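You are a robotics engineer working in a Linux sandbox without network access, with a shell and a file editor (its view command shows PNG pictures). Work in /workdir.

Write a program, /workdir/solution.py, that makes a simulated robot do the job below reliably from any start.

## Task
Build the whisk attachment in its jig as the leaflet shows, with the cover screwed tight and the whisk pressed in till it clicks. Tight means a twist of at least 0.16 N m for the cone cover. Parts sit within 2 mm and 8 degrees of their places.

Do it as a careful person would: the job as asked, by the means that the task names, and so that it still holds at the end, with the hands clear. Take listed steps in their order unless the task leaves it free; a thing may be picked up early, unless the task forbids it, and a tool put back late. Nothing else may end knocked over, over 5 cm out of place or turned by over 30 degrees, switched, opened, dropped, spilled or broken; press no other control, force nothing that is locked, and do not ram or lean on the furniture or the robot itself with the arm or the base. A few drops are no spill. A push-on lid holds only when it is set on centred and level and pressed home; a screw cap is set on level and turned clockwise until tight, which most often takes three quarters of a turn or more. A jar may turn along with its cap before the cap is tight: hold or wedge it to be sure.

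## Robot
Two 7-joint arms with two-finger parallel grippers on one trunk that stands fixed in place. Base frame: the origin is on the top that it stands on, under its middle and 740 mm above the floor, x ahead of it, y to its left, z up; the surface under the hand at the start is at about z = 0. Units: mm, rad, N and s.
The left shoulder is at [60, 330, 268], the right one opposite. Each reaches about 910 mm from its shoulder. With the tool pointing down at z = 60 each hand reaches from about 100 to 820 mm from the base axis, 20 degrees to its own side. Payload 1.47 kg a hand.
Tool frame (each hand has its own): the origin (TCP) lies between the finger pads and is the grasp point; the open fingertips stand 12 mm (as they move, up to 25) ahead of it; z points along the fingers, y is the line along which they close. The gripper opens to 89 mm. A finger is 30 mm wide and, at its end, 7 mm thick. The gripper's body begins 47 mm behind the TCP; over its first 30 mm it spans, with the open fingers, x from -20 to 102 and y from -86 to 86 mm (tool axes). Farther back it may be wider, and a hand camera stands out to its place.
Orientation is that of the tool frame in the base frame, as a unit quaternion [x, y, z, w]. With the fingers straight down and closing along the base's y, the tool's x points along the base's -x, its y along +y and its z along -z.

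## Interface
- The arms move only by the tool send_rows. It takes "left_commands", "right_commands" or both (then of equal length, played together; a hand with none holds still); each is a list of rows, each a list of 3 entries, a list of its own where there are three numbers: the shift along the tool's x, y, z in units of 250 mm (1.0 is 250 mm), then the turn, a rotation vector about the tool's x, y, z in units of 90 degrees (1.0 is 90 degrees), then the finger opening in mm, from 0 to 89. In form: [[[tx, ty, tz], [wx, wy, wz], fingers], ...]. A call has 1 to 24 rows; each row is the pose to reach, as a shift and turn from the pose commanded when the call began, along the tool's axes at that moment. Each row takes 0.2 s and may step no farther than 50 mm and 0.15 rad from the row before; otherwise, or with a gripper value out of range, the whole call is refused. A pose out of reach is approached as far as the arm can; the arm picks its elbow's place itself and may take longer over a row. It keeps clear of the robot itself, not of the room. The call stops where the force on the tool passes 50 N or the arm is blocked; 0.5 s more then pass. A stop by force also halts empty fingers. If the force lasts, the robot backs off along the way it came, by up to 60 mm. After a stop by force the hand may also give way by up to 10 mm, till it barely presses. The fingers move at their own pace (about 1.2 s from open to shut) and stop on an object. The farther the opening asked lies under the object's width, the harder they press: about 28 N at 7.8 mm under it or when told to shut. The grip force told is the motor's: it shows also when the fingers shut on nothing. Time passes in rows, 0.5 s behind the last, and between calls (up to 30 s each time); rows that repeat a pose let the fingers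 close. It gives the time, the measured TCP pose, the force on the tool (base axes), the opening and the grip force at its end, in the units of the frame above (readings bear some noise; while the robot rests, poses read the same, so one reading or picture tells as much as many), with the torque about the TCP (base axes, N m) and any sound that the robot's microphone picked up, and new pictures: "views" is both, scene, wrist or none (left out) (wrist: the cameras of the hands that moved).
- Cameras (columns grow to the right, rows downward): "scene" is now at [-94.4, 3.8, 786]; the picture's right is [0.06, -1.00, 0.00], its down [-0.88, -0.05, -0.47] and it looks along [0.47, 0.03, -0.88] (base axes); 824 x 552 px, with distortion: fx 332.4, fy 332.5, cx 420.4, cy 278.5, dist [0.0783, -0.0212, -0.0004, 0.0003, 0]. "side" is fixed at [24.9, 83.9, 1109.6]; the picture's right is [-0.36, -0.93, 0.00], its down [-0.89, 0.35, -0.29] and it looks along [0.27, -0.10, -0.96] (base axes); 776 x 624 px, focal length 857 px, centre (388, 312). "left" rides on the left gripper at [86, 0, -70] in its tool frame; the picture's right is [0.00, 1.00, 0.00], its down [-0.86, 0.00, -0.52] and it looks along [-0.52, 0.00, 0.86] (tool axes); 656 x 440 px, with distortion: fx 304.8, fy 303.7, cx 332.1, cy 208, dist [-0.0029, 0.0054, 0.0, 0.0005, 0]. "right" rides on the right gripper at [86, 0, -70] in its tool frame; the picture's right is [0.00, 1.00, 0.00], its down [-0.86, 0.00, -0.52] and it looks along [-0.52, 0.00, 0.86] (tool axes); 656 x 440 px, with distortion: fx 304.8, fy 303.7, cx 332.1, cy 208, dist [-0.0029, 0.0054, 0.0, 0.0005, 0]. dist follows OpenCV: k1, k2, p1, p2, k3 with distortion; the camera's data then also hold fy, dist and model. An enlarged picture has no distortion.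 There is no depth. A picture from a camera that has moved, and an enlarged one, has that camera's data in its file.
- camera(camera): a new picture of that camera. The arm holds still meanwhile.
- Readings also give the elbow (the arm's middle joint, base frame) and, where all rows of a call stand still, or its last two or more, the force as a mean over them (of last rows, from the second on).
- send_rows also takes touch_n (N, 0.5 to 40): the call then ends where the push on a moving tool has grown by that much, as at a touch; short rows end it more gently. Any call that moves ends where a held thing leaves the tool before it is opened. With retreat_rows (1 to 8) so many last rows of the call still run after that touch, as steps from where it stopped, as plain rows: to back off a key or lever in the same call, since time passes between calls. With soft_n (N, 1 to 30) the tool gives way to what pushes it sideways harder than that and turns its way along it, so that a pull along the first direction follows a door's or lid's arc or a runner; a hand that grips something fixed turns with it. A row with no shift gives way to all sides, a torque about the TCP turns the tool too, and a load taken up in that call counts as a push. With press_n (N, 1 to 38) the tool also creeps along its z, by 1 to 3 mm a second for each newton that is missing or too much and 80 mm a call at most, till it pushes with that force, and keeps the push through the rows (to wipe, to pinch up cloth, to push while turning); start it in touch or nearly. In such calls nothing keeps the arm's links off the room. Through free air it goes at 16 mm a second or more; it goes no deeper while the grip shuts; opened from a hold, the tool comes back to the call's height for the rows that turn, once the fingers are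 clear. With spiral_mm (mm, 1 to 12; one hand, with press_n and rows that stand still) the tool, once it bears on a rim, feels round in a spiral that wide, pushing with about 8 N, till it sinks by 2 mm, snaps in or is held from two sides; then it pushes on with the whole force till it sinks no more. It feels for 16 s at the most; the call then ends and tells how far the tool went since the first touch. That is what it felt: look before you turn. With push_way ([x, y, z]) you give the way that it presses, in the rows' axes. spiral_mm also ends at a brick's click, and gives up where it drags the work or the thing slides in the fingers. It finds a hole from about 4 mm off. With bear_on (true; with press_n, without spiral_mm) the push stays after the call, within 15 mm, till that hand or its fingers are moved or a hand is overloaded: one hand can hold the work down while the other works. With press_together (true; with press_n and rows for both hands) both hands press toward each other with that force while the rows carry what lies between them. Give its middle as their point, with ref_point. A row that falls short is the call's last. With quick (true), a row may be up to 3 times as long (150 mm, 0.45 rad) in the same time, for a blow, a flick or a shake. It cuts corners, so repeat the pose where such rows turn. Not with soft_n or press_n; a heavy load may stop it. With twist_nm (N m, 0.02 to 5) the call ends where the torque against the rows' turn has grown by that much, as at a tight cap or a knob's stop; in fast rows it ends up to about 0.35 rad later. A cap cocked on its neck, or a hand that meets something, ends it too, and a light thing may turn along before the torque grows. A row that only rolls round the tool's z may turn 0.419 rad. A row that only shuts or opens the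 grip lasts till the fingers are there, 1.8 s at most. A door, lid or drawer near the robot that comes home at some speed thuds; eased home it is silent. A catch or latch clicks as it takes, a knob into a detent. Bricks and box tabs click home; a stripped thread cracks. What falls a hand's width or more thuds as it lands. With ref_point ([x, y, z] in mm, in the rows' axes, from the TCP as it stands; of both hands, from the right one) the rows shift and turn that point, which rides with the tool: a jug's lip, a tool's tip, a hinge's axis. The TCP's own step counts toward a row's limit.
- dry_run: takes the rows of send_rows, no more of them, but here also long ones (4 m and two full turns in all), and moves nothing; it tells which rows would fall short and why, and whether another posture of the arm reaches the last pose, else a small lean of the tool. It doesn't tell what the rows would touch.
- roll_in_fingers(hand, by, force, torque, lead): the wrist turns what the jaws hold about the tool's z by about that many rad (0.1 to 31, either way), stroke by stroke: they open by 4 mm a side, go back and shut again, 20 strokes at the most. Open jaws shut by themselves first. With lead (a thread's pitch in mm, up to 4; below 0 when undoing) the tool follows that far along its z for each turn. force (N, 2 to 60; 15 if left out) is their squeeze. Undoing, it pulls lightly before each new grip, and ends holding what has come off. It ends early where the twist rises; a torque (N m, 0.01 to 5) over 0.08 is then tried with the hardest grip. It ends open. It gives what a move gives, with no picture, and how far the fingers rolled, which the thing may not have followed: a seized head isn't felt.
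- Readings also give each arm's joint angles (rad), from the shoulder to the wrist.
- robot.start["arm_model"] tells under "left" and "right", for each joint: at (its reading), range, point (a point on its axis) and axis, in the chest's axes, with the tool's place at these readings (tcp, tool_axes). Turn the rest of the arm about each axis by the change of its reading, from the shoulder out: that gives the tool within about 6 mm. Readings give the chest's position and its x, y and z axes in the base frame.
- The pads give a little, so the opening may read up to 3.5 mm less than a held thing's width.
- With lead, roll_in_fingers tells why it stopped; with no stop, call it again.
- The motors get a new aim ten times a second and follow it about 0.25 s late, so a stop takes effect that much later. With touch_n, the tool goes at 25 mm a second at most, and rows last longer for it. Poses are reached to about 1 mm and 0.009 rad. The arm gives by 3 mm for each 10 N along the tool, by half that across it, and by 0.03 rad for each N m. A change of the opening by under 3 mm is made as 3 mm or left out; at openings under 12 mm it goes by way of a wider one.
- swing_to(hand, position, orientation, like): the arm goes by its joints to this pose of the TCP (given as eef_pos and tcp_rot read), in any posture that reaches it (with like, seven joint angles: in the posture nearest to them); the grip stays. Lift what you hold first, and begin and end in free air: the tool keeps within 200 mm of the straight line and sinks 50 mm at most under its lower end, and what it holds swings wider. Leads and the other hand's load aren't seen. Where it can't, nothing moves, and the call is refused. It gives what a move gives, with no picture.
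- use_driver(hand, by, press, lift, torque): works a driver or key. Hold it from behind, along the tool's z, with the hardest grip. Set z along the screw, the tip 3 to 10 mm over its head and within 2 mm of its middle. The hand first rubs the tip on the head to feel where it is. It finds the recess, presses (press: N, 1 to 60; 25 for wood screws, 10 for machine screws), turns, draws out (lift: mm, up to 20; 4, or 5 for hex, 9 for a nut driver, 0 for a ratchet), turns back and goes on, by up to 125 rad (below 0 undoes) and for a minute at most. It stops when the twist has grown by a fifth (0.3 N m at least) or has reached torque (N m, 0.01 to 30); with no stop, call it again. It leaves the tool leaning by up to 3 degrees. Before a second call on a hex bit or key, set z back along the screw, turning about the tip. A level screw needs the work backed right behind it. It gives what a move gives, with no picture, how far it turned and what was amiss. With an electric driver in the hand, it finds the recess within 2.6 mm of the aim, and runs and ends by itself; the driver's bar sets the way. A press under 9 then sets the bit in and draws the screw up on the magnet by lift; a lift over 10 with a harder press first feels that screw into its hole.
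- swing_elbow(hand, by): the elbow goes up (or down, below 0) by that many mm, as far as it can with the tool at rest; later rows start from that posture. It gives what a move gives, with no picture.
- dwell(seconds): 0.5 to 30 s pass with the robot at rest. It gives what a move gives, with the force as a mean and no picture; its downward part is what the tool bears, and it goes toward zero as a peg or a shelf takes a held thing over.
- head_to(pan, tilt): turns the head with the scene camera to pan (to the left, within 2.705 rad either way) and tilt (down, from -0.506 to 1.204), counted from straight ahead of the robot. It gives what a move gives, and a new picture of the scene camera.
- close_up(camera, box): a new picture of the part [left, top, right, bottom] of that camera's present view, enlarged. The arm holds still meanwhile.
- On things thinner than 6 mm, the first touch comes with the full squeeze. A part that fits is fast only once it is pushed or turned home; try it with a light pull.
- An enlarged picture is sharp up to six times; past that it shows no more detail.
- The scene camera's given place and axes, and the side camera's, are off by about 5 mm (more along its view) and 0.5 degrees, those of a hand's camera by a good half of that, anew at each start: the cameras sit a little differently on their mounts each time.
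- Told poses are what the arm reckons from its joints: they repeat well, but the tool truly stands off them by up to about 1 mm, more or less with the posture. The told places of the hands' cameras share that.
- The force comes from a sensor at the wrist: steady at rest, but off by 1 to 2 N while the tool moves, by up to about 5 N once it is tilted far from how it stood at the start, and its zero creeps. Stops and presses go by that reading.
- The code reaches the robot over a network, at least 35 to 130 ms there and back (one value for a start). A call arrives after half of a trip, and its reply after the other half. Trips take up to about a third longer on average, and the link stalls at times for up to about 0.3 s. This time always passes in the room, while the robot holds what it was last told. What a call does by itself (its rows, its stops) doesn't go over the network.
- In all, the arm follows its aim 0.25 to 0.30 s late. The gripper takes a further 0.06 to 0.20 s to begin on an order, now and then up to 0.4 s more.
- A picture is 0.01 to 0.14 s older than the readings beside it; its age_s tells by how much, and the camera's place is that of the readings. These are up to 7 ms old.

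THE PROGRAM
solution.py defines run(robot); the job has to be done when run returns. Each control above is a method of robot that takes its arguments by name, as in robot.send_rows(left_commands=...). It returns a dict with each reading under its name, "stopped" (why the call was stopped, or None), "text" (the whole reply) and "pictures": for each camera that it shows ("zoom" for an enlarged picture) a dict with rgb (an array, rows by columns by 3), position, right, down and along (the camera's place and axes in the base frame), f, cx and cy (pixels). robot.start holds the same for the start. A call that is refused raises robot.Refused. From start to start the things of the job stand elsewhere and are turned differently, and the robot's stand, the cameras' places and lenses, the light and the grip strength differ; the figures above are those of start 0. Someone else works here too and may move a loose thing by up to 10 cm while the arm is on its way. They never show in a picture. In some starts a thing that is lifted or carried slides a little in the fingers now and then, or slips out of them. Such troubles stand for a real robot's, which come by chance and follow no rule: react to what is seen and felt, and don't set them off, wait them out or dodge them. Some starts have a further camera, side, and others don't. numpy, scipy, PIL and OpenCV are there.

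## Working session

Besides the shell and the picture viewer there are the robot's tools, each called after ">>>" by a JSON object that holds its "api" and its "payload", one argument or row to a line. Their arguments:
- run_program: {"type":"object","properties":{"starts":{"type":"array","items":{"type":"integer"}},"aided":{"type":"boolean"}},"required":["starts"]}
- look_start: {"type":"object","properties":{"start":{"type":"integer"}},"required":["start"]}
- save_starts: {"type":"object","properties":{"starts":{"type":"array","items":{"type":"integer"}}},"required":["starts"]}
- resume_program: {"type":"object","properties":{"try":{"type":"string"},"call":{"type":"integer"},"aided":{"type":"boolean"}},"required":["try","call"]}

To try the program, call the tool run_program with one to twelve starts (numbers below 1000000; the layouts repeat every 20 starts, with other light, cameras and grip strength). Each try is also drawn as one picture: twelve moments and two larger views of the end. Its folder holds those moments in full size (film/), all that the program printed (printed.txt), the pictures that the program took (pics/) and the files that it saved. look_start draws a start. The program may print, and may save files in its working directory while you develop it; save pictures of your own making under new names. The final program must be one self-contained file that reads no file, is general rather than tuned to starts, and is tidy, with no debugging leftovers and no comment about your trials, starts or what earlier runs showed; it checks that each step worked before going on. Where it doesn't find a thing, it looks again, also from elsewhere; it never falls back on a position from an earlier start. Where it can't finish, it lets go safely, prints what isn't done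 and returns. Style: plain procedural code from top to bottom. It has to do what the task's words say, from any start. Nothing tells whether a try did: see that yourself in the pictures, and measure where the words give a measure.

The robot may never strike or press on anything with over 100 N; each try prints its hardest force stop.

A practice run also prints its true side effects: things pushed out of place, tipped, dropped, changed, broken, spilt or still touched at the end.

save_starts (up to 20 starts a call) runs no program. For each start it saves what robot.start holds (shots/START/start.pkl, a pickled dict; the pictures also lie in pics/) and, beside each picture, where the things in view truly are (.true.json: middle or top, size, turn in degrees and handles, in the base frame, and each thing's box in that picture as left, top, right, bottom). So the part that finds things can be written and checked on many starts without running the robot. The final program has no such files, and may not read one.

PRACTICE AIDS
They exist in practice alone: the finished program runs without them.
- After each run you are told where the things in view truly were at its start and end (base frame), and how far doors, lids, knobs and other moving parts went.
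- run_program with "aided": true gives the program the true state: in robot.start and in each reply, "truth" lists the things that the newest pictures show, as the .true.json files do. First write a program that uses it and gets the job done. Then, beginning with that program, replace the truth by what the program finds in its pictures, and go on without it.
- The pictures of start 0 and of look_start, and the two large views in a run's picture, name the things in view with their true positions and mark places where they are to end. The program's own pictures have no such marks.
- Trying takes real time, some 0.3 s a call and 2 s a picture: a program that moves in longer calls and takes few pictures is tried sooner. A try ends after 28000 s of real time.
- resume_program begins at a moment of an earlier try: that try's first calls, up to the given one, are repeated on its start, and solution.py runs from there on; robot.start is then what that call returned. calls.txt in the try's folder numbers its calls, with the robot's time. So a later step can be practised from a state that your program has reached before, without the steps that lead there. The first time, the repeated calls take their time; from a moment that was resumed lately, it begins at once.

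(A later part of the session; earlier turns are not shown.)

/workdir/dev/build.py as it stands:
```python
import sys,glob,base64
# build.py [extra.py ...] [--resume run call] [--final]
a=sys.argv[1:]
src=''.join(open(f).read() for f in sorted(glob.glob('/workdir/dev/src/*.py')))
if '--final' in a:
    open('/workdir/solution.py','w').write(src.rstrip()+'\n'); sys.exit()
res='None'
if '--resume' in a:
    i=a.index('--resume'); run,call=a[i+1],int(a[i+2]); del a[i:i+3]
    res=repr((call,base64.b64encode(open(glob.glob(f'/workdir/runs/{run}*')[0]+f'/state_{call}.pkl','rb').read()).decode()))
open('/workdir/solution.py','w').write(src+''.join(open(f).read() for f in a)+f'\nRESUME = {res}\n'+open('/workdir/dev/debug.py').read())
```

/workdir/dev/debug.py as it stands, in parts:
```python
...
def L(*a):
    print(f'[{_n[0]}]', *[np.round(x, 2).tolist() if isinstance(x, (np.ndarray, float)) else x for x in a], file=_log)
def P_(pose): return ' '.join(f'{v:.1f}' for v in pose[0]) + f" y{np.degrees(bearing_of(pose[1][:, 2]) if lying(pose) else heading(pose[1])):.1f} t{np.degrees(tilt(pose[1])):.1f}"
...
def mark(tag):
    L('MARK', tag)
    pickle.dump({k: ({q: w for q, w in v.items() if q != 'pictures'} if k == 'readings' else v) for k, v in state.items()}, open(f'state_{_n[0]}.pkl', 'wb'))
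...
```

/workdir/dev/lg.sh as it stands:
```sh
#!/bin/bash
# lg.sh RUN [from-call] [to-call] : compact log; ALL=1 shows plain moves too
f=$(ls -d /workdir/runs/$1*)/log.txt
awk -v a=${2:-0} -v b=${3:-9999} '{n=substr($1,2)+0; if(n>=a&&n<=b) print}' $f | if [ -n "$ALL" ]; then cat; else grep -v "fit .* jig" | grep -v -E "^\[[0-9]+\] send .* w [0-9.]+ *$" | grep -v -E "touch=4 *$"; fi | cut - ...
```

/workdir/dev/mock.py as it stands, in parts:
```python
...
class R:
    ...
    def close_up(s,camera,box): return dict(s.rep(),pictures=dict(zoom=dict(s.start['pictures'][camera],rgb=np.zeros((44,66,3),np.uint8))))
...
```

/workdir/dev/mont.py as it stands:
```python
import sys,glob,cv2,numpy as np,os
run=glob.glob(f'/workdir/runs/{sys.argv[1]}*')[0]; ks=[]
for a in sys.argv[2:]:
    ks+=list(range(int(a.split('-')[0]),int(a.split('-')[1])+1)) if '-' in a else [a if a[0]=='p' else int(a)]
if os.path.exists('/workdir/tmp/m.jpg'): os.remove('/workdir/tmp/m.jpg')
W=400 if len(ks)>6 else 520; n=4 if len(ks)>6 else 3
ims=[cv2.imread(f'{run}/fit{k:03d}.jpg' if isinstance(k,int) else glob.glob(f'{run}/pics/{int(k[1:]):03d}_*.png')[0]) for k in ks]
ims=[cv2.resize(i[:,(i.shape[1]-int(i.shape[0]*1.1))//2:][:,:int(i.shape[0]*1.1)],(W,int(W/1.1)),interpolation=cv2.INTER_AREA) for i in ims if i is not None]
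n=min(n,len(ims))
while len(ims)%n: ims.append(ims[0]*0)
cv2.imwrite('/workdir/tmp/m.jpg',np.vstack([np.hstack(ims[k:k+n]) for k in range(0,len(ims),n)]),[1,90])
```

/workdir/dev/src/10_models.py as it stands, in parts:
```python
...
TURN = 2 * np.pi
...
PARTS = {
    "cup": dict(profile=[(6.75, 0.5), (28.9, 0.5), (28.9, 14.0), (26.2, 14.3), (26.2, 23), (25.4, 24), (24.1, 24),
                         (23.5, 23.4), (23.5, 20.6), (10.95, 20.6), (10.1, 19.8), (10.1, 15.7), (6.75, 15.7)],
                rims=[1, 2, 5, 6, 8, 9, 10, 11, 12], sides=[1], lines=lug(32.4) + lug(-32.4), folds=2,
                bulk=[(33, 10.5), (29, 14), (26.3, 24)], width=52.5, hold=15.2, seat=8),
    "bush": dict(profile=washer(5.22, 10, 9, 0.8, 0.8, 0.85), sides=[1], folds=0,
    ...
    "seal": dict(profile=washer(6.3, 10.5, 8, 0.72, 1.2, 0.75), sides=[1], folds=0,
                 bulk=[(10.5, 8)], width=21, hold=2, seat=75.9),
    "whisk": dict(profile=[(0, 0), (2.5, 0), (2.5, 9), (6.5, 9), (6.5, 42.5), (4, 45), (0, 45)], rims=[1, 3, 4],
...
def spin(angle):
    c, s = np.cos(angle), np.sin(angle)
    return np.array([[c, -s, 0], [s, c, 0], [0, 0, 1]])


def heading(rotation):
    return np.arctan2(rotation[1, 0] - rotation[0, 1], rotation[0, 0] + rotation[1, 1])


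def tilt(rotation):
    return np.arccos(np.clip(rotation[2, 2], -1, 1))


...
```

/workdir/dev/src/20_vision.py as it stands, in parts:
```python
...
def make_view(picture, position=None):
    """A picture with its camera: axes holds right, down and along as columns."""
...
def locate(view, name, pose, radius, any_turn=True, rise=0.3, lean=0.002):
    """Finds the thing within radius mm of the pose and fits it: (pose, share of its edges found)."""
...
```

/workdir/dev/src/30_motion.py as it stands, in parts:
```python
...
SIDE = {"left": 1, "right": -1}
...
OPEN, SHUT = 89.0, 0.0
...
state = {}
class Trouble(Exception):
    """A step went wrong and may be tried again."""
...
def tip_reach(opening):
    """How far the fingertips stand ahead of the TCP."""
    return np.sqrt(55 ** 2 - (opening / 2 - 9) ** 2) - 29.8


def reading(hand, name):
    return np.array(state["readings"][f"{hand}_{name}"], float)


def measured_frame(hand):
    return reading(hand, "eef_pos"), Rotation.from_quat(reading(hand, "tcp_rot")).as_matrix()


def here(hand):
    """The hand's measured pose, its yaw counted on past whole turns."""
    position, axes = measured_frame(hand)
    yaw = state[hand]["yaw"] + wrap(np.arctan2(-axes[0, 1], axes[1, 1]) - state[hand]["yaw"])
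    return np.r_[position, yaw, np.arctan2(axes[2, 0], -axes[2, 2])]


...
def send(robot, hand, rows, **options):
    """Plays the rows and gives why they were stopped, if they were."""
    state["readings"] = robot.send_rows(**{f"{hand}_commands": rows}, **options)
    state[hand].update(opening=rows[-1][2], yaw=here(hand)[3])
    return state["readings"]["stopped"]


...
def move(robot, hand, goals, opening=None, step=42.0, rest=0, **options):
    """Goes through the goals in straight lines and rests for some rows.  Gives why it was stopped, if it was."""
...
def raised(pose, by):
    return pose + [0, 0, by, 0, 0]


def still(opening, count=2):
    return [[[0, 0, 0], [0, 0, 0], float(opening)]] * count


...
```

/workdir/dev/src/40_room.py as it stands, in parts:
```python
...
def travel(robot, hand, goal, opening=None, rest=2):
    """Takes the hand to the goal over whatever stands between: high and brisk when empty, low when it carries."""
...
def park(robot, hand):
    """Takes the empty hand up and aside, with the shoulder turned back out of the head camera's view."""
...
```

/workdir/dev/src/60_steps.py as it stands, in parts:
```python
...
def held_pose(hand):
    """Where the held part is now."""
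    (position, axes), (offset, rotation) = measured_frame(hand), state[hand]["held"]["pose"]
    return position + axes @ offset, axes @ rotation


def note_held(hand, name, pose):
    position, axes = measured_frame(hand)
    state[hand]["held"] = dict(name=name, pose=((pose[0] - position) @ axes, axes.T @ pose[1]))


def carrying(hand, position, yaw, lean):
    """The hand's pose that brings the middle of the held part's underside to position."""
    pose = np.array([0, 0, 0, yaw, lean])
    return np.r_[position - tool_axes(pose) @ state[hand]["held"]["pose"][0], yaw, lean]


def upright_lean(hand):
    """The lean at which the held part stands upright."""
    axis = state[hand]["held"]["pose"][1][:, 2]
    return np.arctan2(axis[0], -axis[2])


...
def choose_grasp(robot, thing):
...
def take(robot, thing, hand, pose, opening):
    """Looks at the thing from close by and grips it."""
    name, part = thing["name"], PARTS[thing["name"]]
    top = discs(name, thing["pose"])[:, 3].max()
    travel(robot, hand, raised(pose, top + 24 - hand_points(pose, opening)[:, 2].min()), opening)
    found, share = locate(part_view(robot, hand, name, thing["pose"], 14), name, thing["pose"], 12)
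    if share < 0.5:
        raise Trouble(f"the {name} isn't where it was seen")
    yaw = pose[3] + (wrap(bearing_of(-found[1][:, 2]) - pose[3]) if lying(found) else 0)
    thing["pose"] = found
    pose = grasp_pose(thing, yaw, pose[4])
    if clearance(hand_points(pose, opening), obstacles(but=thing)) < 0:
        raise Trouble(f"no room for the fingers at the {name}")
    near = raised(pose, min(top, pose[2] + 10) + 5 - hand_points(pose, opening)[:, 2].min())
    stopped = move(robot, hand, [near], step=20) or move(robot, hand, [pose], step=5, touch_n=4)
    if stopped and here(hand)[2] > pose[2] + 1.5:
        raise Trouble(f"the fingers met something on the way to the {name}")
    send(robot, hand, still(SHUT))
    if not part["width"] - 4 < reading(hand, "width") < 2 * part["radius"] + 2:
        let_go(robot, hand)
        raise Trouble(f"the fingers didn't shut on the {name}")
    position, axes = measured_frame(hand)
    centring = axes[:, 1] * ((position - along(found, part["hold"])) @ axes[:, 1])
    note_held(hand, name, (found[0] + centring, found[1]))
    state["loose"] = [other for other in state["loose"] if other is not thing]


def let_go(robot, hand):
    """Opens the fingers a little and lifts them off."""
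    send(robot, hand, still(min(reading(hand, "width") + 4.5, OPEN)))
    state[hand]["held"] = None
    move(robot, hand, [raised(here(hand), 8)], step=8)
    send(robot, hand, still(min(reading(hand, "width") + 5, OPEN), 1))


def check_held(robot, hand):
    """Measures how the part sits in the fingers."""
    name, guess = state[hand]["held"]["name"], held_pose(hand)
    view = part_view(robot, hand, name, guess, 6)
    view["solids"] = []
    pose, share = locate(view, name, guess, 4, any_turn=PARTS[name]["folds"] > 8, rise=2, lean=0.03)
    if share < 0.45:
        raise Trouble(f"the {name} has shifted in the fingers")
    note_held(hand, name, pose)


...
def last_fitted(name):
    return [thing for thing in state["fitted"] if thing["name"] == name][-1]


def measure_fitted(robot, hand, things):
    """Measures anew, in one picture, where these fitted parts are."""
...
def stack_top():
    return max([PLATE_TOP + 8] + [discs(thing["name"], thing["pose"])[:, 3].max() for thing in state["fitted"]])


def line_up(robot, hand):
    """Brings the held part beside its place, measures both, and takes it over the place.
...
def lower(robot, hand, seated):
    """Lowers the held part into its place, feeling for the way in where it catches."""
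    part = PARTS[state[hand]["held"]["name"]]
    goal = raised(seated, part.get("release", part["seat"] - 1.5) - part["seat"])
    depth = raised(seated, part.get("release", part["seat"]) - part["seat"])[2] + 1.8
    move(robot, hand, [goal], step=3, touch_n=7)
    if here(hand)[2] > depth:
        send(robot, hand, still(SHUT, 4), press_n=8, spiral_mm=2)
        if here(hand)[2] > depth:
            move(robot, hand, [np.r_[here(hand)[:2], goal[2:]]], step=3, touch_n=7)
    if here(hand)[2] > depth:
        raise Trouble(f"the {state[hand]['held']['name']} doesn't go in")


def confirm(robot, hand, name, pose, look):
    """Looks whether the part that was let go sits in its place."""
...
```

```bash
cd /workdir; ALL=1 W=200 dev/lg.sh 019; python dev/mont.py 019 1-2
```

```text
[247] dwel r 371.7 329.8 -460.1 321.1 y-74.7 l0.0 F -0.5 0.3 0.3 T 0.01 w 88.8 secon=0.5 
[248] send l 372.9 381.1 1.4 61.8 y-92.8 l-0.2 F -0.4 -0.4 0.2 T 0.0 w 62.8  
[249] send l 373.7 380.3 1.7 70.0 y-92.8 l-0.2 F -0.5 -0.2 0.5 T 0.0 w 62.8  
[250] send l 374.7 380.2 1.7 70.0 y-92.8 l-0.3 F -0.5 -0.4 0.3 T 0.0 w 67.6  
[251] send l 375.7 380.0 0.1 61.8 y-92.8 l0.2 F -0.6 -0.2 0.3 T 0.0 w 67.6  
[252] send l 376.5 379.9 0.2 61.9 y-92.8 l0.2 F -0.4 -0.2 0.4 T 0.0 w 67.6  
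[253] send l 378.2 379.9 0.2 62.0 y-92.8 l0.3 F -0.5 -0.2 0.6 T 0.0 w 58.4  
[254] send l 381.6 380.1 -0.1 59.7 y-19.6 l0.2 F -1.9 1.8 4.2 T 0.03 w 58.4 press=5 twist=0.15 
[254] turned 5.0 0.0 [0.08, -0.06, 0.03]
[255] send l 383.2 380.1 -0.1 59.6 y-19.7 l0.2 F -0.7 -0.2 0.0 T 0.0 w 67.6  
[256] send l 384.2 380.1 0.9 58.7 y-19.2 l0.0 F -0.7 0.0 0.0 T 0.01 w 67.6  
[257] send l 387.4 379.8 0.7 58.6 y-92.5 l-0.1 F -0.3 -0.1 0.1 T 0.01 w 67.6  
[258] send l 389.1 379.6 0.8 58.4 y-92.8 l-0.2 F -0.5 0.1 0.6 T 0.0 w 58.4  
[259] send l 392.7 379.2 0.3 56.0 y-19.6 l-0.0 F -2.1 -0.5 3.9 T 0.04 w 58.4 press=5 twist=0.15 
[259] turned 10.01 0.01 [0.14, -0.09, 0.04]
[260] send l 393.9 378.9 1.3 54.0 y-19.3 l-0.1 F -0.5 -0.2 0.2 T 0.01 w 67.6  
[261] send l 394.9 380.5 0.4 57.3 y-19.3 l-0.1 F -0.6 0.0 0.1 T 0.0 w 67.6  
[262] send l 398.1 380.1 0.1 57.5 y-92.6 l-0.2 F -0.6 -0.6 -0.1 T 0.01 w 67.6  
[263] send l 399.9 380.2 0.3 57.6 y-93.1 l-0.1 F -1.1 0.0 0.3 T 0.0 w 58.8  
[264] send l 403.9 379.8 -0.1 56.6 y134.7 l-0.2 F -0.5 1.0 1.0 T -0.18 w 58.8 press=5 twist=0.15 stopped in row 18 (left hand): the torque grew by the amount asked; the commanded pose is now the measu
[264] turned 12.32 0.01 [0.01, -0.11, -0.18]
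[265] send l 404.9 379.8 -0.4 56.6 y130.7 l-0.0 F -2.1 2.4 4.9 T 0.24 w 58.8 press=5 
[266] send l 405.9 379.8 -0.4 56.5 y126.5 l-0.1 F -2.4 2.2 5.1 T 0.27 w 58.8 press=5 
[267] send l 407.5 379.7 -0.4 56.5 y126.6 l-0.1 F -0.6 0.1 -0.1 T 0.0 w 67.6  
[268] send l 409.5 353.6 36.2 121.7 y125.9 l-0.2 F -0.6 0.1 0.1 T 0.0 w 67.6  
[269]   fit 1 cover 380.1 0.2 23.6 y0.0 t0.0 s 0.82
[269] MARK cover tight
[270] send l 414.1 330.3 460.5 319.2 y74.6 l-0.2 F -0.8 -0.4 0.0 T 0.0 w 88.8  
[271] swin l 415.3 329.8 460.8 320.3 y74.5 l0.2 F -0.8 -0.1 0.2 T 0.0 w 88.8  
[272] send l 420.6 282.8 61.0 54.7 y36.0 l-0.3 F -0.8 -0.3 0.0 T 0.01 w 34.8  
[273] send l 421.8 281.7 61.6 56.4 y36.0 l0.0 F -0.4 -0.3 0.0 T 0.0 w 34.8  
[274]   fit 2 seal 282.2 60.6 -0.4 y0.0 t0.0 s 0.82
[275] send l 422.7 282.4 59.2 38.1 y36.0 l0.0 F -0.6 -0.1 0.2 T 0.0 w 34.8  
[276] send l 423.9 281.3 61.4 26.3 y36.0 l0.0 F -0.7 0.0 0.2 T 0.0 w 34.8 touch=4 
[277] send l 425.5 281.4 61.4 26.3 y36.0 l0.0 F -0.7 -0.2 0.0 T 0.01 w 12.0  
[278] send l 426.7 281.4 61.4 26.3 y36.0 l0.0 F -0.8 -0.3 0.1 T 0.0 w 17.6  
[279] send l 427.5 281.2 61.4 34.8 y36.0 l0.0 F -0.5 -0.2 0.0 T 0.0 w 17.6  
[280] send l 428.5 281.2 61.5 34.7 y36.0 l0.0 F -0.3 -0.2 -0.1 T 0.0 w 22.4  
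```

View /workdir/tmp/m.jpg

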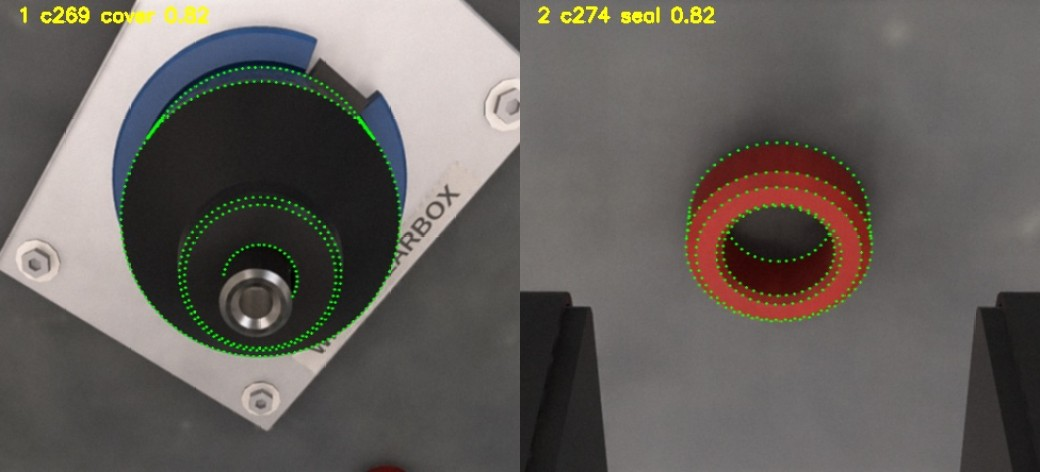

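```bash
cd /workdir && ls runs/019*/pics; python - <<'E'
import cv2,glob,numpy as np
f=sorted(glob.glob('/workdir/runs/019*/pics/*.png'))[0]; im=cv2.imread(f); print(im.shape)
h,w=im.shape[:2]
cx,cy=int(w/2-3),int(h*0.635)
a=cv2.resize(im[cy-60:cy+60,cx-60:cx+60],None,fx=5,fy=5,interpolation=cv2.INTER_CUBIC)
cv2.imwrite('/workdir/tmp/m.jpg',a)
E
ls runs/003*/pics | head -30; ls tmp | head -80
```

```text
312_zoom.json
312_zoom.png
317_zoom.json
317_zoom.png
(444, 656, 3)
000_left.json
000_left.png
000_right.json
000_right.png
000_scene.json
000_scene.png
000_side.json
000_side.png
001_scene.json
001_scene.png
002_scene.json
002_scene.png
003_zoom.json
003_zoom.png
V.pkl
V2.pkl
a.png
b.png
cal.py
g.jpg
g.png
m.jpg
mock
ov0.png
ov1.png
ov2.png
ov3.png
ref.png
```

View /workdir/tmp/m.jpg

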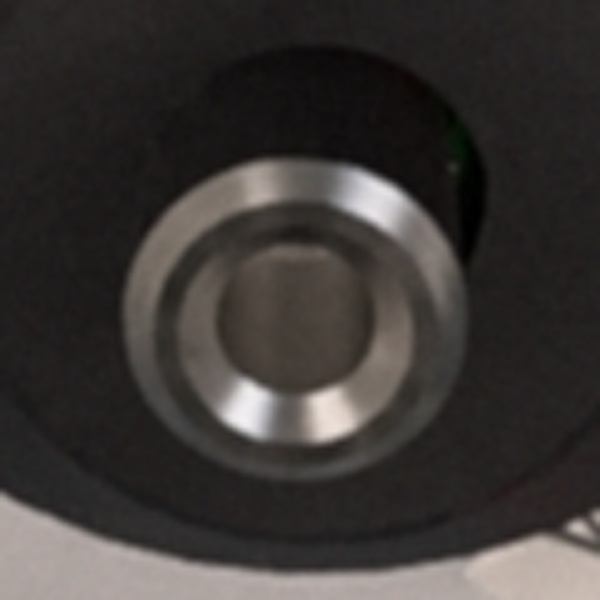

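```bash
cd /workdir && export OMP_NUM_THREADS=1 && tail -3 runs/019*/calls.txt | cut -c1-150; python - <<'E'
p='dev/src/10_models.py'; s=open(p).read()
s=s.replace("width=21, hold=2, seat=75.9","width=21, grip=19.3, hold=2, seat=75.9")
open(p,'w').write(s)
p='dev/src/60_steps.py'; s=open(p).read()
s=s.replace('''    send(robot, hand, still(SHUT))
''','''    send(robot, hand, still(part.get("grip", SHUT)))
''').replace("still(SHUT, 4), press_n=8","still(state[hand]['opening'], 4), press_n=8")
open(p,'w').write(s)
E
cat > dev/x5.py <<'E'
def run(robot): pass
def resumed(robot):
    state['readings'] = robot.dwell(seconds=0.5); hand = state['hand']
    thing = [t for t in state['loose'] if t['name'] == 'seal'][0]
    gap, hand, pose, opening = choose_grasp(robot, thing)
    take(robot, thing, hand, pose, opening); L('grip', reading(hand, 'grasp_force'))
    seated, look = line_up(robot, hand)
    move(robot, hand, [raised(seated, -1.5)], step=3, touch_n=3); L('underside', P_(held_pose(hand)))
    for n in (4, 8):
        move(robot, hand, [raised(seated, -1.5)], step=1, touch_n=n); L('underside', P_(held_pose(hand)))
    pose = held_pose(hand); pose = (np.r_[pose[0][:2], PARTS['seal']['seat']], spin(heading(pose[1])))
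    let_go(robot, hand)
    try: confirm(robot, hand, 'seal', pose, look)
    except Trouble as e: L(e); return
    park(robot, hand)
    thing = [t for t in state['loose'] if t['name'] == 'whisk'][0]
    gap, hand, pose, opening = choose_grasp(robot, thing)
    take(robot, thing, hand, pose, opening)
    state['hand'] = hand; mark('whisk held')
    spot = last_fitted('spindle')['pose'][0]
    yaw = heading(state['jig'][1]) + SIDE[hand]*TURN/4
    stage = np.r_[spot[:2], 70, yaw, 0] + np.r_[spin(yaw) @ [190, 0, 0], 0, 0]
    travel(robot, hand, stage)
    check_held(robot, hand); L('lean', np.degrees(upright_lean(hand)))
    look = carrying(hand, np.r_[spot[:2], stack_top() + 10] + spin(yaw) @ [15, 38, 0], yaw, upright_lean(hand))
    travel(robot, hand, look)
    mark('look')
    check_held(robot, hand); L('lean', np.degrees(upright_lean(hand)))
    measure_fitted(robot, hand, [last_fitted('seal'), last_fitted('cover'), last_fitted('spindle')])
    spot = last_fitted('seal')['pose'][0]
    seated = carrying(hand, np.r_[spot[:2], 78.2], yaw, upright_lean(hand))
    move(robot, hand, [raised(seated, 20), raised(seated, 13)], step=20, rest=2)
    mark('over')
    robot.close_up(camera=hand, box=[228, 140, 428, 340])
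    move(robot, hand, [seated], step=2, touch_n=4); L('underside', P_(held_pose(hand)))
    way = (np.array([0, 0, -1.0]) @ measured_frame(hand)[1]).tolist()
    send(robot, hand, still(SHUT, 4), press_n=25, spiral_mm=3, push_way=way); L('underside', P_(held_pose(hand)))
    robot.camera(camera=hand)
    state['readings'] = robot.dwell(seconds=0.5)
    move(robot, hand, [raised(here(hand), 6)], step=1, touch_n=4); L('underside', P_(held_pose(hand)))
E
python dev/build.py dev/x5.py --resume 019 269 && python dev/mock.py 18; tail -8 tmp/mock/log.txt | cut -c1-160
```

```text
278 426.7 s send_rows
279 427.5 s send_rows
280 428.5 s send_rows
[303] MARK over
[305] send l 49.8 380.2 19.0 109.4 y90.0 l83.0 F 0.0 0.0 0.0 T 0.0 w 13 touch=4 
[305] underside 380.2 1.3 78.2 y-90.0 t0.0
[306] send l 51.1 380.2 19.0 109.4 y90.0 l83.0 F 0.0 0.0 0.0 T 0.0 w 13 press=25 spira=3 
[306] underside 380.2 1.3 78.2 y-90.0 t0.0
[308] dwel r 51.3 430.6 -169.3 252.9 y0.1 l0.0 F 0.0 0.0 0.0 T 0.0 w 88.8 secon=0.5 
[309] send l 53.0 380.2 19.0 115.4 y90.0 l83.0 F 0.0 0.0 0.0 T 0.0 w 13 touch=4 
[309] underside 380.2 1.3 84.2 y-90.0 t0.0
```

>>> {"api": "resume_program", "payload": {
  "try": "019_start18",
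  "call": 269
}}

```text
start 18: the program ran to its end; ended at 432 s after 18 calls; force stops 0; side effects: none; picture: runs/020_start18/film.png
truly, at the start (base frame, mm): gearbox cup middle [436.0, 118.0, 12.0], turned -160.0 degrees; wide bush middle [340.0, -185.0, 4.0], turned 43.0 degrees; sun pinion middle [456.0, -92.0, 15.0], turned -46.0 degrees; planet carrier middle [346.0, 117.0, 11.0], turned 64.0 degrees; planet gear middle [201.0, 77.0, 5.0], turned -55.0 degrees; planet gear middle [265.0, 22.0, 5.0], turned 112.0 degrees; planet gear middle [376.0, -123.0, 5.0], turned 91.0 degrees; ring gear middle [320.0, 397.0, 9.0], turned 143.0 degrees; output spindle middle [276.0, -100.0, 20.0], turned 86.0 degrees; spacer middle [230.0, -47.0, 4.0], turned -106.0 degrees; spindle bearing middle [490.0, -10.0, 4.0], turned -85.0 degrees; cone cover middle [298.0, 235.0, 26.0], turned -150.0 degrees; splash seal middle [282.0, 61.0, 4.0], turned 25.0 degrees; balloon whisk middle [265.0, -365.0, 15.0], turned -106.0 degrees; whisk holder middle [450.0, -200.0, 8.0], turned -90.0 degrees; leaflet middle [628.0, 17.0, 133.0], turned -89.0 degrees
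truly, at the end (base frame, mm): gearbox cup middle [380.0, 0.0, 20.0], turned -91.0 degrees; planet carrier middle [380.0, 0.0, 40.0], turned 56.0 degrees; planet gear middle [392.0, 6.0, 42.0], turned -32.0 degrees; planet gear middle [369.0, 7.0, 42.0], turned 91.0 degrees; ring gear middle [380.0, 0.0, 38.0], turned 138.0 degrees; output spindle middle [381.0, -1.0, 67.0], turned 56.0 degrees; spindle bearing middle [380.0, -1.0, 67.0], turned -79.0 degrees; cone cover middle [380.0, 0.0, 50.0], turned 87.0 degrees; splash seal middle [376.0, -3.0, 86.0], turned 6.0 degrees; balloon whisk middle [265.0, -365.0, 15.0], turned -106.0 degrees; leaflet middle [628.0, 17.0, 133.0], turned -89.0 degrees; whisk holder middle [450.0, -200.0, 8.0], turned -90.0 degrees
```

```bash
cd /workdir; ALL=1 W=200 dev/lg.sh 020; python dev/mont.py 020 1-4
```

```text
[270] dwel r 410.6 329.8 -459.9 321.0 y-74.7 l0.0 F -0.6 0.4 0.3 T 0.01 w 88.8 secon=0.5 
[271] send l 415.1 282.1 60.6 56.3 y35.7 l0.3 F -0.6 -0.2 0.1 T 0.01 w 34.8  
[272]   fit 1 seal 282.5 60.5 -0.2 y0.0 t0.0 s 0.83
[273] send l 416.1 282.6 61.3 37.9 y36.5 l-0.1 F -0.5 0.0 0.2 T 0.01 w 34.8  
[274] send l 417.3 282.3 59.9 26.7 y35.7 l0.0 F -0.5 -0.1 0.3 T 0.01 w 34.8 touch=4 
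[275] send l 418.7 282.3 59.9 26.9 y35.7 l0.0 F -0.8 0.1 0.9 T 0.01 w 19.2  
[275] grip 1.0
[276] send l 421.3 410.5 18.1 125.8 y29.0 l0.1 F -0.7 -0.2 -0.1 T 0.0 w 19.6  
[277]   fit 2 seal 414.4 20.3 94.7 y-6.8 t2.6 s 0.75
[278]   fit 3 spindle 379.8 -0.0 47.8 y129.1 t0.0 s 0.92
[279] send l 424.0 375.8 -2.4 123.3 y29.5 l0.1 F -0.5 0.0 0.1 T 0.0 w 19.6  
[280] send l 426.2 376.1 -1.7 105.9 y29.2 l-0.0 F -0.8 -0.1 0.5 T 0.0 w 20.0 touch=3 stopped in row 6 (left hand): TOUCH
[280] underside 380.1 0.5 74.8 y-6.5 t2.7
[281] send l 427.0 375.8 -2.6 105.8 y29.2 l-0.0 F -0.8 -0.1 0.4 T 0.0 w 20.4 touch=4 
[281] underside 379.8 -0.4 74.7 y-6.5 t2.7
[282] send l 427.8 375.8 -2.7 105.8 y29.2 l-0.3 F -0.6 0.2 2.6 T 0.0 w 20.4 touch=8 
[282] underside 380.0 -0.6 74.7 y-6.5 t2.8
[283] send l 428.9 375.8 -2.3 105.3 y29.2 l-0.3 F -0.7 -0.1 0.1 T 0.0 w 25.2  
[284] send l 429.7 375.6 -2.5 113.2 y29.2 l0.1 F -0.6 -0.1 -0.1 T 0.0 w 25.2  
[285] send l 430.7 375.6 -2.4 113.1 y29.2 l0.1 F -0.6 -0.2 -0.1 T 0.0 w 30.0  
[286] send l 432.3 410.0 18.8 126.1 y29.3 l-0.2 F -0.6 -0.3 0.1 T 0.01 w 30.0  
[287]   fit 4 seal 377.7 -2.9 75.8 y-6.5 t1.4 s 0.28
[287] the seal doesn't sit in its place
```

View /workdir/tmp/m.jpg

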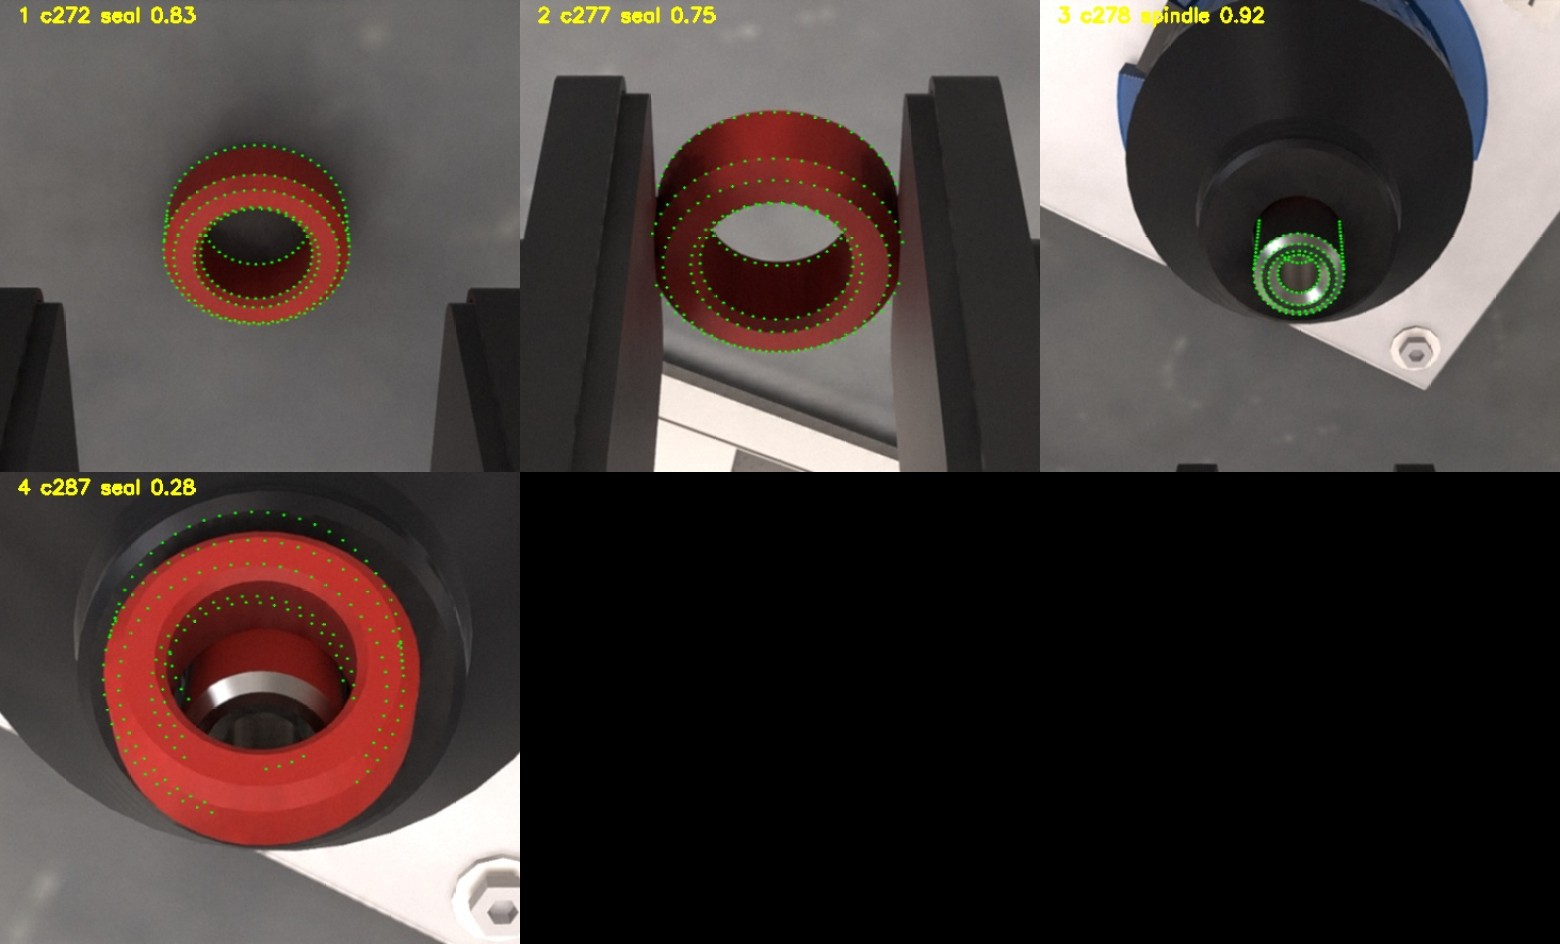

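```bash
cd /workdir && export OMP_NUM_THREADS=1 && cat > /tmp/t.py <<'E'
import pickle,glob,cv2,numpy as np
src=''.join(open(f).read() for f in sorted(glob.glob('/workdir/dev/src/*.py'))); exec(src)
R=pickle.load(open('/workdir/runs/020_start18/fits.pkl','rb')); r=R[1]
f=sorted(glob.glob('/workdir/runs/020*/pics/*.png'))[1]
rgb=cv2.imread(f)[:,:,::-1]
A=r['view']['axes']
v=make_view(dict(rgb=rgb,right=A[:,0],down=A[:,1],along=A[:,2],position=r['view']['eye'],f=1,cx=0,cy=0)); v.update(r['view'])
print(r['pose'][0])
for sx,sy in ((1,1),(1,.96),(1,.933),(1.03,.95),(1.06,.933),(1.02,.97)):
    for rise in (2,.3):
        g=(np.array([410.5,18.1,101.0]),spin(np.radians(29))@np.diag([sx,sy,1]))
        p,s=locate(v,'seal',g,4,False,rise,0.03); print(sx,sy,rise,np.round(p[0],1),round(np.degrees(tilt(p[1])),1),round(s,2))
E
python /tmp/t.py
```

```text
[410.5166281   18.20304543  98.72127906]
1 1 2 [407.4  16.   99.6] 0.9 0.23
1 1 0.3 [406.2  15.5 101. ] 1.3 0.23
1 0.96 2 [406.3  15.2 100.9] 2.0 0.24
1 0.96 0.3 [406.2  15.3 101. ] 1.7 0.25
1 0.933 2 [407.1  16.3  99.4] 1.7 0.25
1 0.933 0.3 [405.8  15.3 101. ] 2.8 0.26
1.03 0.95 2 [407.1  15.8 100. ] 1.7 0.22
1.03 0.95 0.3 [406.2  15.4 101. ] 1.9 0.25
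1.06 0.933 2 [407.9  15.   99.4] 2.1 0.23
1.06 0.933 0.3 [406.7  14.2 101. ] 1.4 0.18
1.02 0.97 2 [407.1  15.8  99.9] 1.8 0.26
1.02 0.97 0.3 [406.3  15.3 101. ] 1.8 0.24
```

```bash
cd /workdir && export OMP_NUM_THREADS=1 && sed -i 's/18.1,101.0/18.2,98.7/' /tmp/t.py && python /tmp/t.py
```

```text
[410.5166281   18.20304543  98.72127906]
1 1 2 [408.4  16.6  98.3] 0.8 0.26
1 1 0.3 [408.1  16.4  98.7] 1.0 0.26
1 0.96 2 [407.6  16.4  99. ] 1.6 0.25
1 0.96 0.3 [407.8  16.5  98.7] 1.4 0.26
1 0.933 2 [409.   16.5  97.9] 1.2 0.25
1 0.933 0.3 [408.2  16.1  98.7] 1.6 0.25
1.03 0.95 2 [408.6  16.6  97.9] 2.2 0.23
1.03 0.95 0.3 [408.1  16.4  98.7] 1.4 0.25
1.06 0.933 2 [409.7  16.4  97.1] 1.9 0.21
1.06 0.933 0.3 [408.5  15.5  98.7] 1.7 0.24
1.02 0.97 2 [407.9  16.6  98.5] 2.4 0.26
1.02 0.97 0.3 [408.1  16.4  98.7] 1.3 0.25
```

```bash
cd /workdir && export OMP_NUM_THREADS=1 && ls runs/020*/pics; python - <<'E'
import pickle
R=pickle.load(open('/workdir/runs/020_start18/fits.pkl','rb'))
for r in R: print(r['k'],r['name'],r['view']['call'],r['pose'][0],r['out'][0],r['view']['focal'],r['view']['eye'])
E
```

```text
313_zoom.json
313_zoom.png
316_zoom.json
316_zoom.png
321_zoom.json
321_zoom.png
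322_zoom.json
322_zoom.png
332_zoom.json
332_zoom.png
1 seal 272 [2.82354665e+02 6.05117155e+01 2.66453526e-15] [ 2.82450352e+02  6.04983145e+01 -1.82623406e-01] [1237.6 1237.6] [209.83419367   8.1994646  126.91713828]
2 seal 277 [410.5166281   18.20304543  98.72127906] [414.41085172  20.30371235  94.65298555] [1473. 1473.] [332.32723563 -25.51793316 196.09160559]
3 spindle 278 [3.80327191e+02 1.45265013e-01 4.66000000e+01] [ 3.79774583e+02 -2.03421468e-02  4.78023358e+01] [851.8 851.8] [332.32712376 -25.51778863 196.09133771]
4 seal 287 [377.51822154  -2.81141134  75.9       ] [377.69966635  -2.91597274  75.83447463] [1654.6 1654.6] [331.81654544 -25.41406543 196.0085792 ]
```

```bash
cd /workdir && export OMP_NUM_THREADS=1 && sed -i "s/pics\/\*.png'))\[1\]/pics\/*.png'))[2]/" /tmp/t.py && python /tmp/t.py
```

```text
[410.5166281   18.20304543  98.72127906]
1 1 2 [414.6  20.3  94.5] 2.5 0.71
1 1 0.3 [410.9  18.2  98.4] 1.6 0.51
1 0.96 2 [411.7  18.8  97.5] 1.0 0.8
1 0.96 0.3 [411.1  18.5  98.2] 0.9 0.74
1 0.933 2 [409.6  17.7  99.8] 1.0 0.73
1 0.933 0.3 [410.4  18.1  98.9] 0.6 0.76
1.03 0.95 2 [411.   18.4  98.2] 1.5 0.72
1.03 0.95 0.3 [410.7  18.2  98.5] 1.8 0.73
1.06 0.933 2 [409.3  17.5  99.8] 3.9 0.69
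1.06 0.933 0.3 [410.1  17.9  98.9] 3.2 0.66
1.02 0.97 2 [412.4  19.2  96.6] 0.8 0.79
1.02 0.97 0.3 [410.9  18.3  98.3] 1.3 0.59
```

```bash
cd /workdir && export OMP_NUM_THREADS=1 && python - <<'E'
p='dev/src/60_steps.py'; s=open(p).read()
s=s.replace('''    pose, share = locate(view, name, guess, 4, any_turn=PARTS[name]["folds"] > 8, rise=2, lean=0.03)
    if share < 0.45:
        raise Trouble(f"the {name} has shifted in the fingers")
    note_held(hand, name, pose)
''','''    across, soft = measured_frame(hand)[1][:, 1], "grip" in PARTS[name]
    squash = np.eye(3) - soft * (1 - (reading(hand, "width") + 0.35) / PARTS[name]["width"]) * np.outer(across, across)
    pose, share = locate(view, name, (guess[0], squash @ guess[1]), 4, any_turn=PARTS[name]["folds"] > 3,
                         rise=0.6 if soft else 2, lean=0.03)
    if share < 0.45:
        raise Trouble(f"the {name} has shifted in the fingers")
    u, _, v = np.linalg.svd(np.linalg.inv(squash) @ pose[1])
    note_held(hand, name, (pose[0], u @ v))
''')
open(p,'w').write(s)
p='dev/x5.py'; s=open(p).read()
s=s.replace('''    for n in (4, 8):
        move(robot, hand, [raised(seated, -1.5)], step=1, touch_n=n); L('underside', P_(held_pose(hand)))
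''','''    try: check_held(robot, hand)
    except Trouble as e: L(e)
''')
s=s.replace('''    except Trouble as e: L(e); return
''','''    except Trouble as e:
        L(e)
        top = np.r_[pose[0][:2], 84 + tip_reach(13.5), here(hand)[3], 0]
        move(robot, hand, [raised(top, 14)], 13.5, rest=3)
        for n in (2, 3, 5, 10):
            move(robot, hand, [raised(top, -3)], step=1, touch_n=n); L('top', here(hand)[2] - tip_reach(13.5))
        move(robot, hand, [raised(top, 10)], 13.5); send(robot, hand, still(35))
        confirm(robot, hand, 'seal', pose, look)
''')
open(p,'w').write(s)
E
python dev/build.py dev/x5.py --resume 019 269 && python dev/mock.py 18; tail -1 tmp/mock/log.txt | cut -c1-160
```

```text
[308] underside 380.2 1.3 84.2 y-90.0 t0.0
```

>>> {"api": "resume_program", "payload": {
  "try": "019_start18",
  "call": 269
}}

```text
start 18: the program crashed; ended at 444 s after 22 calls; force stops 0; side effects: none; picture: runs/021_start18/film.png
truly, at the start (base frame, mm): gearbox cup middle [436.0, 118.0, 12.0], turned -160.0 degrees; wide bush middle [340.0, -185.0, 4.0], turned 43.0 degrees; sun pinion middle [456.0, -92.0, 15.0], turned -46.0 degrees; planet carrier middle [346.0, 117.0, 11.0], turned 64.0 degrees; planet gear middle [201.0, 77.0, 5.0], turned -55.0 degrees; planet gear middle [265.0, 22.0, 5.0], turned 112.0 degrees; planet gear middle [376.0, -123.0, 5.0], turned 91.0 degrees; ring gear middle [320.0, 397.0, 9.0], turned 143.0 degrees; output spindle middle [276.0, -100.0, 20.0], turned 86.0 degrees; spacer middle [230.0, -47.0, 4.0], turned -106.0 degrees; spindle bearing middle [490.0, -10.0, 4.0], turned -85.0 degrees; cone cover middle [298.0, 235.0, 26.0], turned -150.0 degrees; splash seal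 middle [282.0, 61.0, 4.0], turned 25.0 degrees; balloon whisk middle [265.0, -365.0, 15.0], turned -106.0 degrees; whisk holder middle [450.0, -200.0, 8.0], turned -90.0 degrees; leaflet middle [628.0, 17.0, 133.0], turned -89.0 degrees
truly, at the end (base frame, mm): gearbox cup middle [380.0, 0.0, 20.0], turned -91.0 degrees; output spindle middle [381.0, 0.0, 67.0], turned 56.0 degrees; spindle bearing middle [380.0, 0.0, 67.0], turned -79.0 degrees; cone cover middle [380.0, 0.0, 50.0], turned 87.0 degrees; splash seal middle [380.0, 0.0, 80.0], turned 12.0 degrees; balloon whisk middle [265.0, -365.0, 15.0], turned -106.0 degrees; whisk holder middle [450.0, -200.0, 8.0], turned -90.0 degrees; leaflet middle [628.0, 17.0, 133.0], turned -89.0 degrees
Traceback (most recent call last):
  File "solution.py", line 1030, in run
    resumed(r)
    ~~~~~~~^^^
  File "solution.py", line 952, in resumed
    take(robot, thing, hand, pose, opening)
    ~~~~^^^^^^^^^^^^^^^^^^^^^^^^^^^^^^^^^^^
  File "solution.py", line 765, in take
    travel(robot, hand, raised(pose, top + 24 - hand_points(pose, opening)[:, 2].min()), opening)
    ~~~~~~^^^^^^^^^^^^^^^^^^^^^^^^^^^^^^^^^^^^^^^^^^^^^^^^^^^^^^^^^^^^^^^^^^^^^^^^^^^^^^^^^^^^^^^
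  File "solution.py", line 600, in travel
    raise Trouble("the arm didn't get to its place")
<run_path>.Trouble: the arm didn't get to its place
```

```bash
cd /workdir; ALL=1 W=260 dev/lg.sh 021; python dev/mont.py 021 2-5
```

```text
[270] dwel r 410.6 329.8 -460.0 321.1 y-74.7 l0.0 F -0.6 0.3 0.3 T 0.01 w 88.8 secon=0.5 
[271] send l 415.8 281.8 61.0 56.1 y35.9 l0.0 F -0.7 -0.3 0.2 T 0.01 w 34.8  
[272]   fit 1 seal 282.3 60.7 -0.2 y0.0 t0.0 s 0.82
[273] send l 416.7 282.1 60.9 37.3 y36.0 l-0.0 F -0.7 -0.2 0.3 T 0.0 w 34.8  
[274] send l 417.9 282.4 60.7 27.4 y35.9 l0.1 F -0.6 -0.1 0.1 T 0.0 w 34.8 touch=4 
[275] send l 419.3 282.5 60.6 27.9 y35.9 l0.1 F -0.5 -0.1 1.1 T 0.01 w 19.6  
[275] grip 1.5
[276] send l 421.9 411.3 18.7 126.3 y29.3 l0.1 F -0.6 0.1 0.3 T 0.0 w 19.6  
[277]   fit 2 seal 411.2 18.7 97.3 y-6.6 t0.5 s 0.81
[278]   fit 3 spindle 379.7 -0.1 47.5 y111.1 t0.0 s 0.92
[279] send l 424.4 379.1 -0.0 120.9 y29.4 l-0.2 F -0.5 -0.1 0.2 T 0.01 w 19.6  
[280] send l 426.2 379.2 -0.6 107.8 y29.4 l-0.2 F -0.9 0.2 1.2 T 0.01 w 18.9 touch=3 stopped in row 6 (left hand): TOUCH
[280] underside 379.3 -0.7 78.8 y-6.5 t0.3
[281]   fit 4 seal 377.3 -2.3 79.2 y-6.5 t1.5 s 0.42
[281] the seal has shifted in the fingers
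[282] send l 427.6 379.2 -0.5 107.8 y29.4 l-0.2 F -0.8 -0.1 0.3 T 0.01 w 24.1  
[283] send l 428.3 379.9 -0.2 116.0 y29.3 l-0.0 F -1.2 -0.1 0.2 T 0.0 w 24.1  
[284] send l 429.5 380.2 0.1 115.9 y29.4 l0.1 F -0.7 0.0 -0.1 T 0.01 w 28.9  
[285] send l 431.1 410.2 18.0 127.1 y29.4 l0.1 F -0.6 -0.1 0.1 T 0.0 w 28.9  
[286]   fit 5 seal 380.0 -0.2 76.1 y-6.5 t0.1 s 0.88
[287] send l 436.9 331.2 460.1 319.6 y74.2 l-0.0 F -0.5 -0.3 0.3 T 0.01 w 88.8  
[288] dry every row is in reach
[289] send l 442.2 489.4 -29.7 104.5 y74.2 l-0.0 F -0.7 -0.4 0.4 T 0.0 w 26.8  
[290] send l 443.6 453.9 -111.3 104.8 y74.2 l0.0 F -0.5 0.1 0.3 T 0.01 w 26.8  left hand out of reach, approached as far as the arm can: row 3 (row 3: joint 1 at its end (1 is at the shoulder); short by 13.0 mm and 0.0 rad)
[291] send l 444.4 454.1 -111.0 105.1 y74.2 l-0.1 F -0.5 -0.2 0.1 T 0.0 w 26.8  left hand out of reach, approached as far as the arm can: row 1 (row 1: joint 1 at its end (1 is at the shoulder); short by 38.0 mm and 0.0 rad)
```

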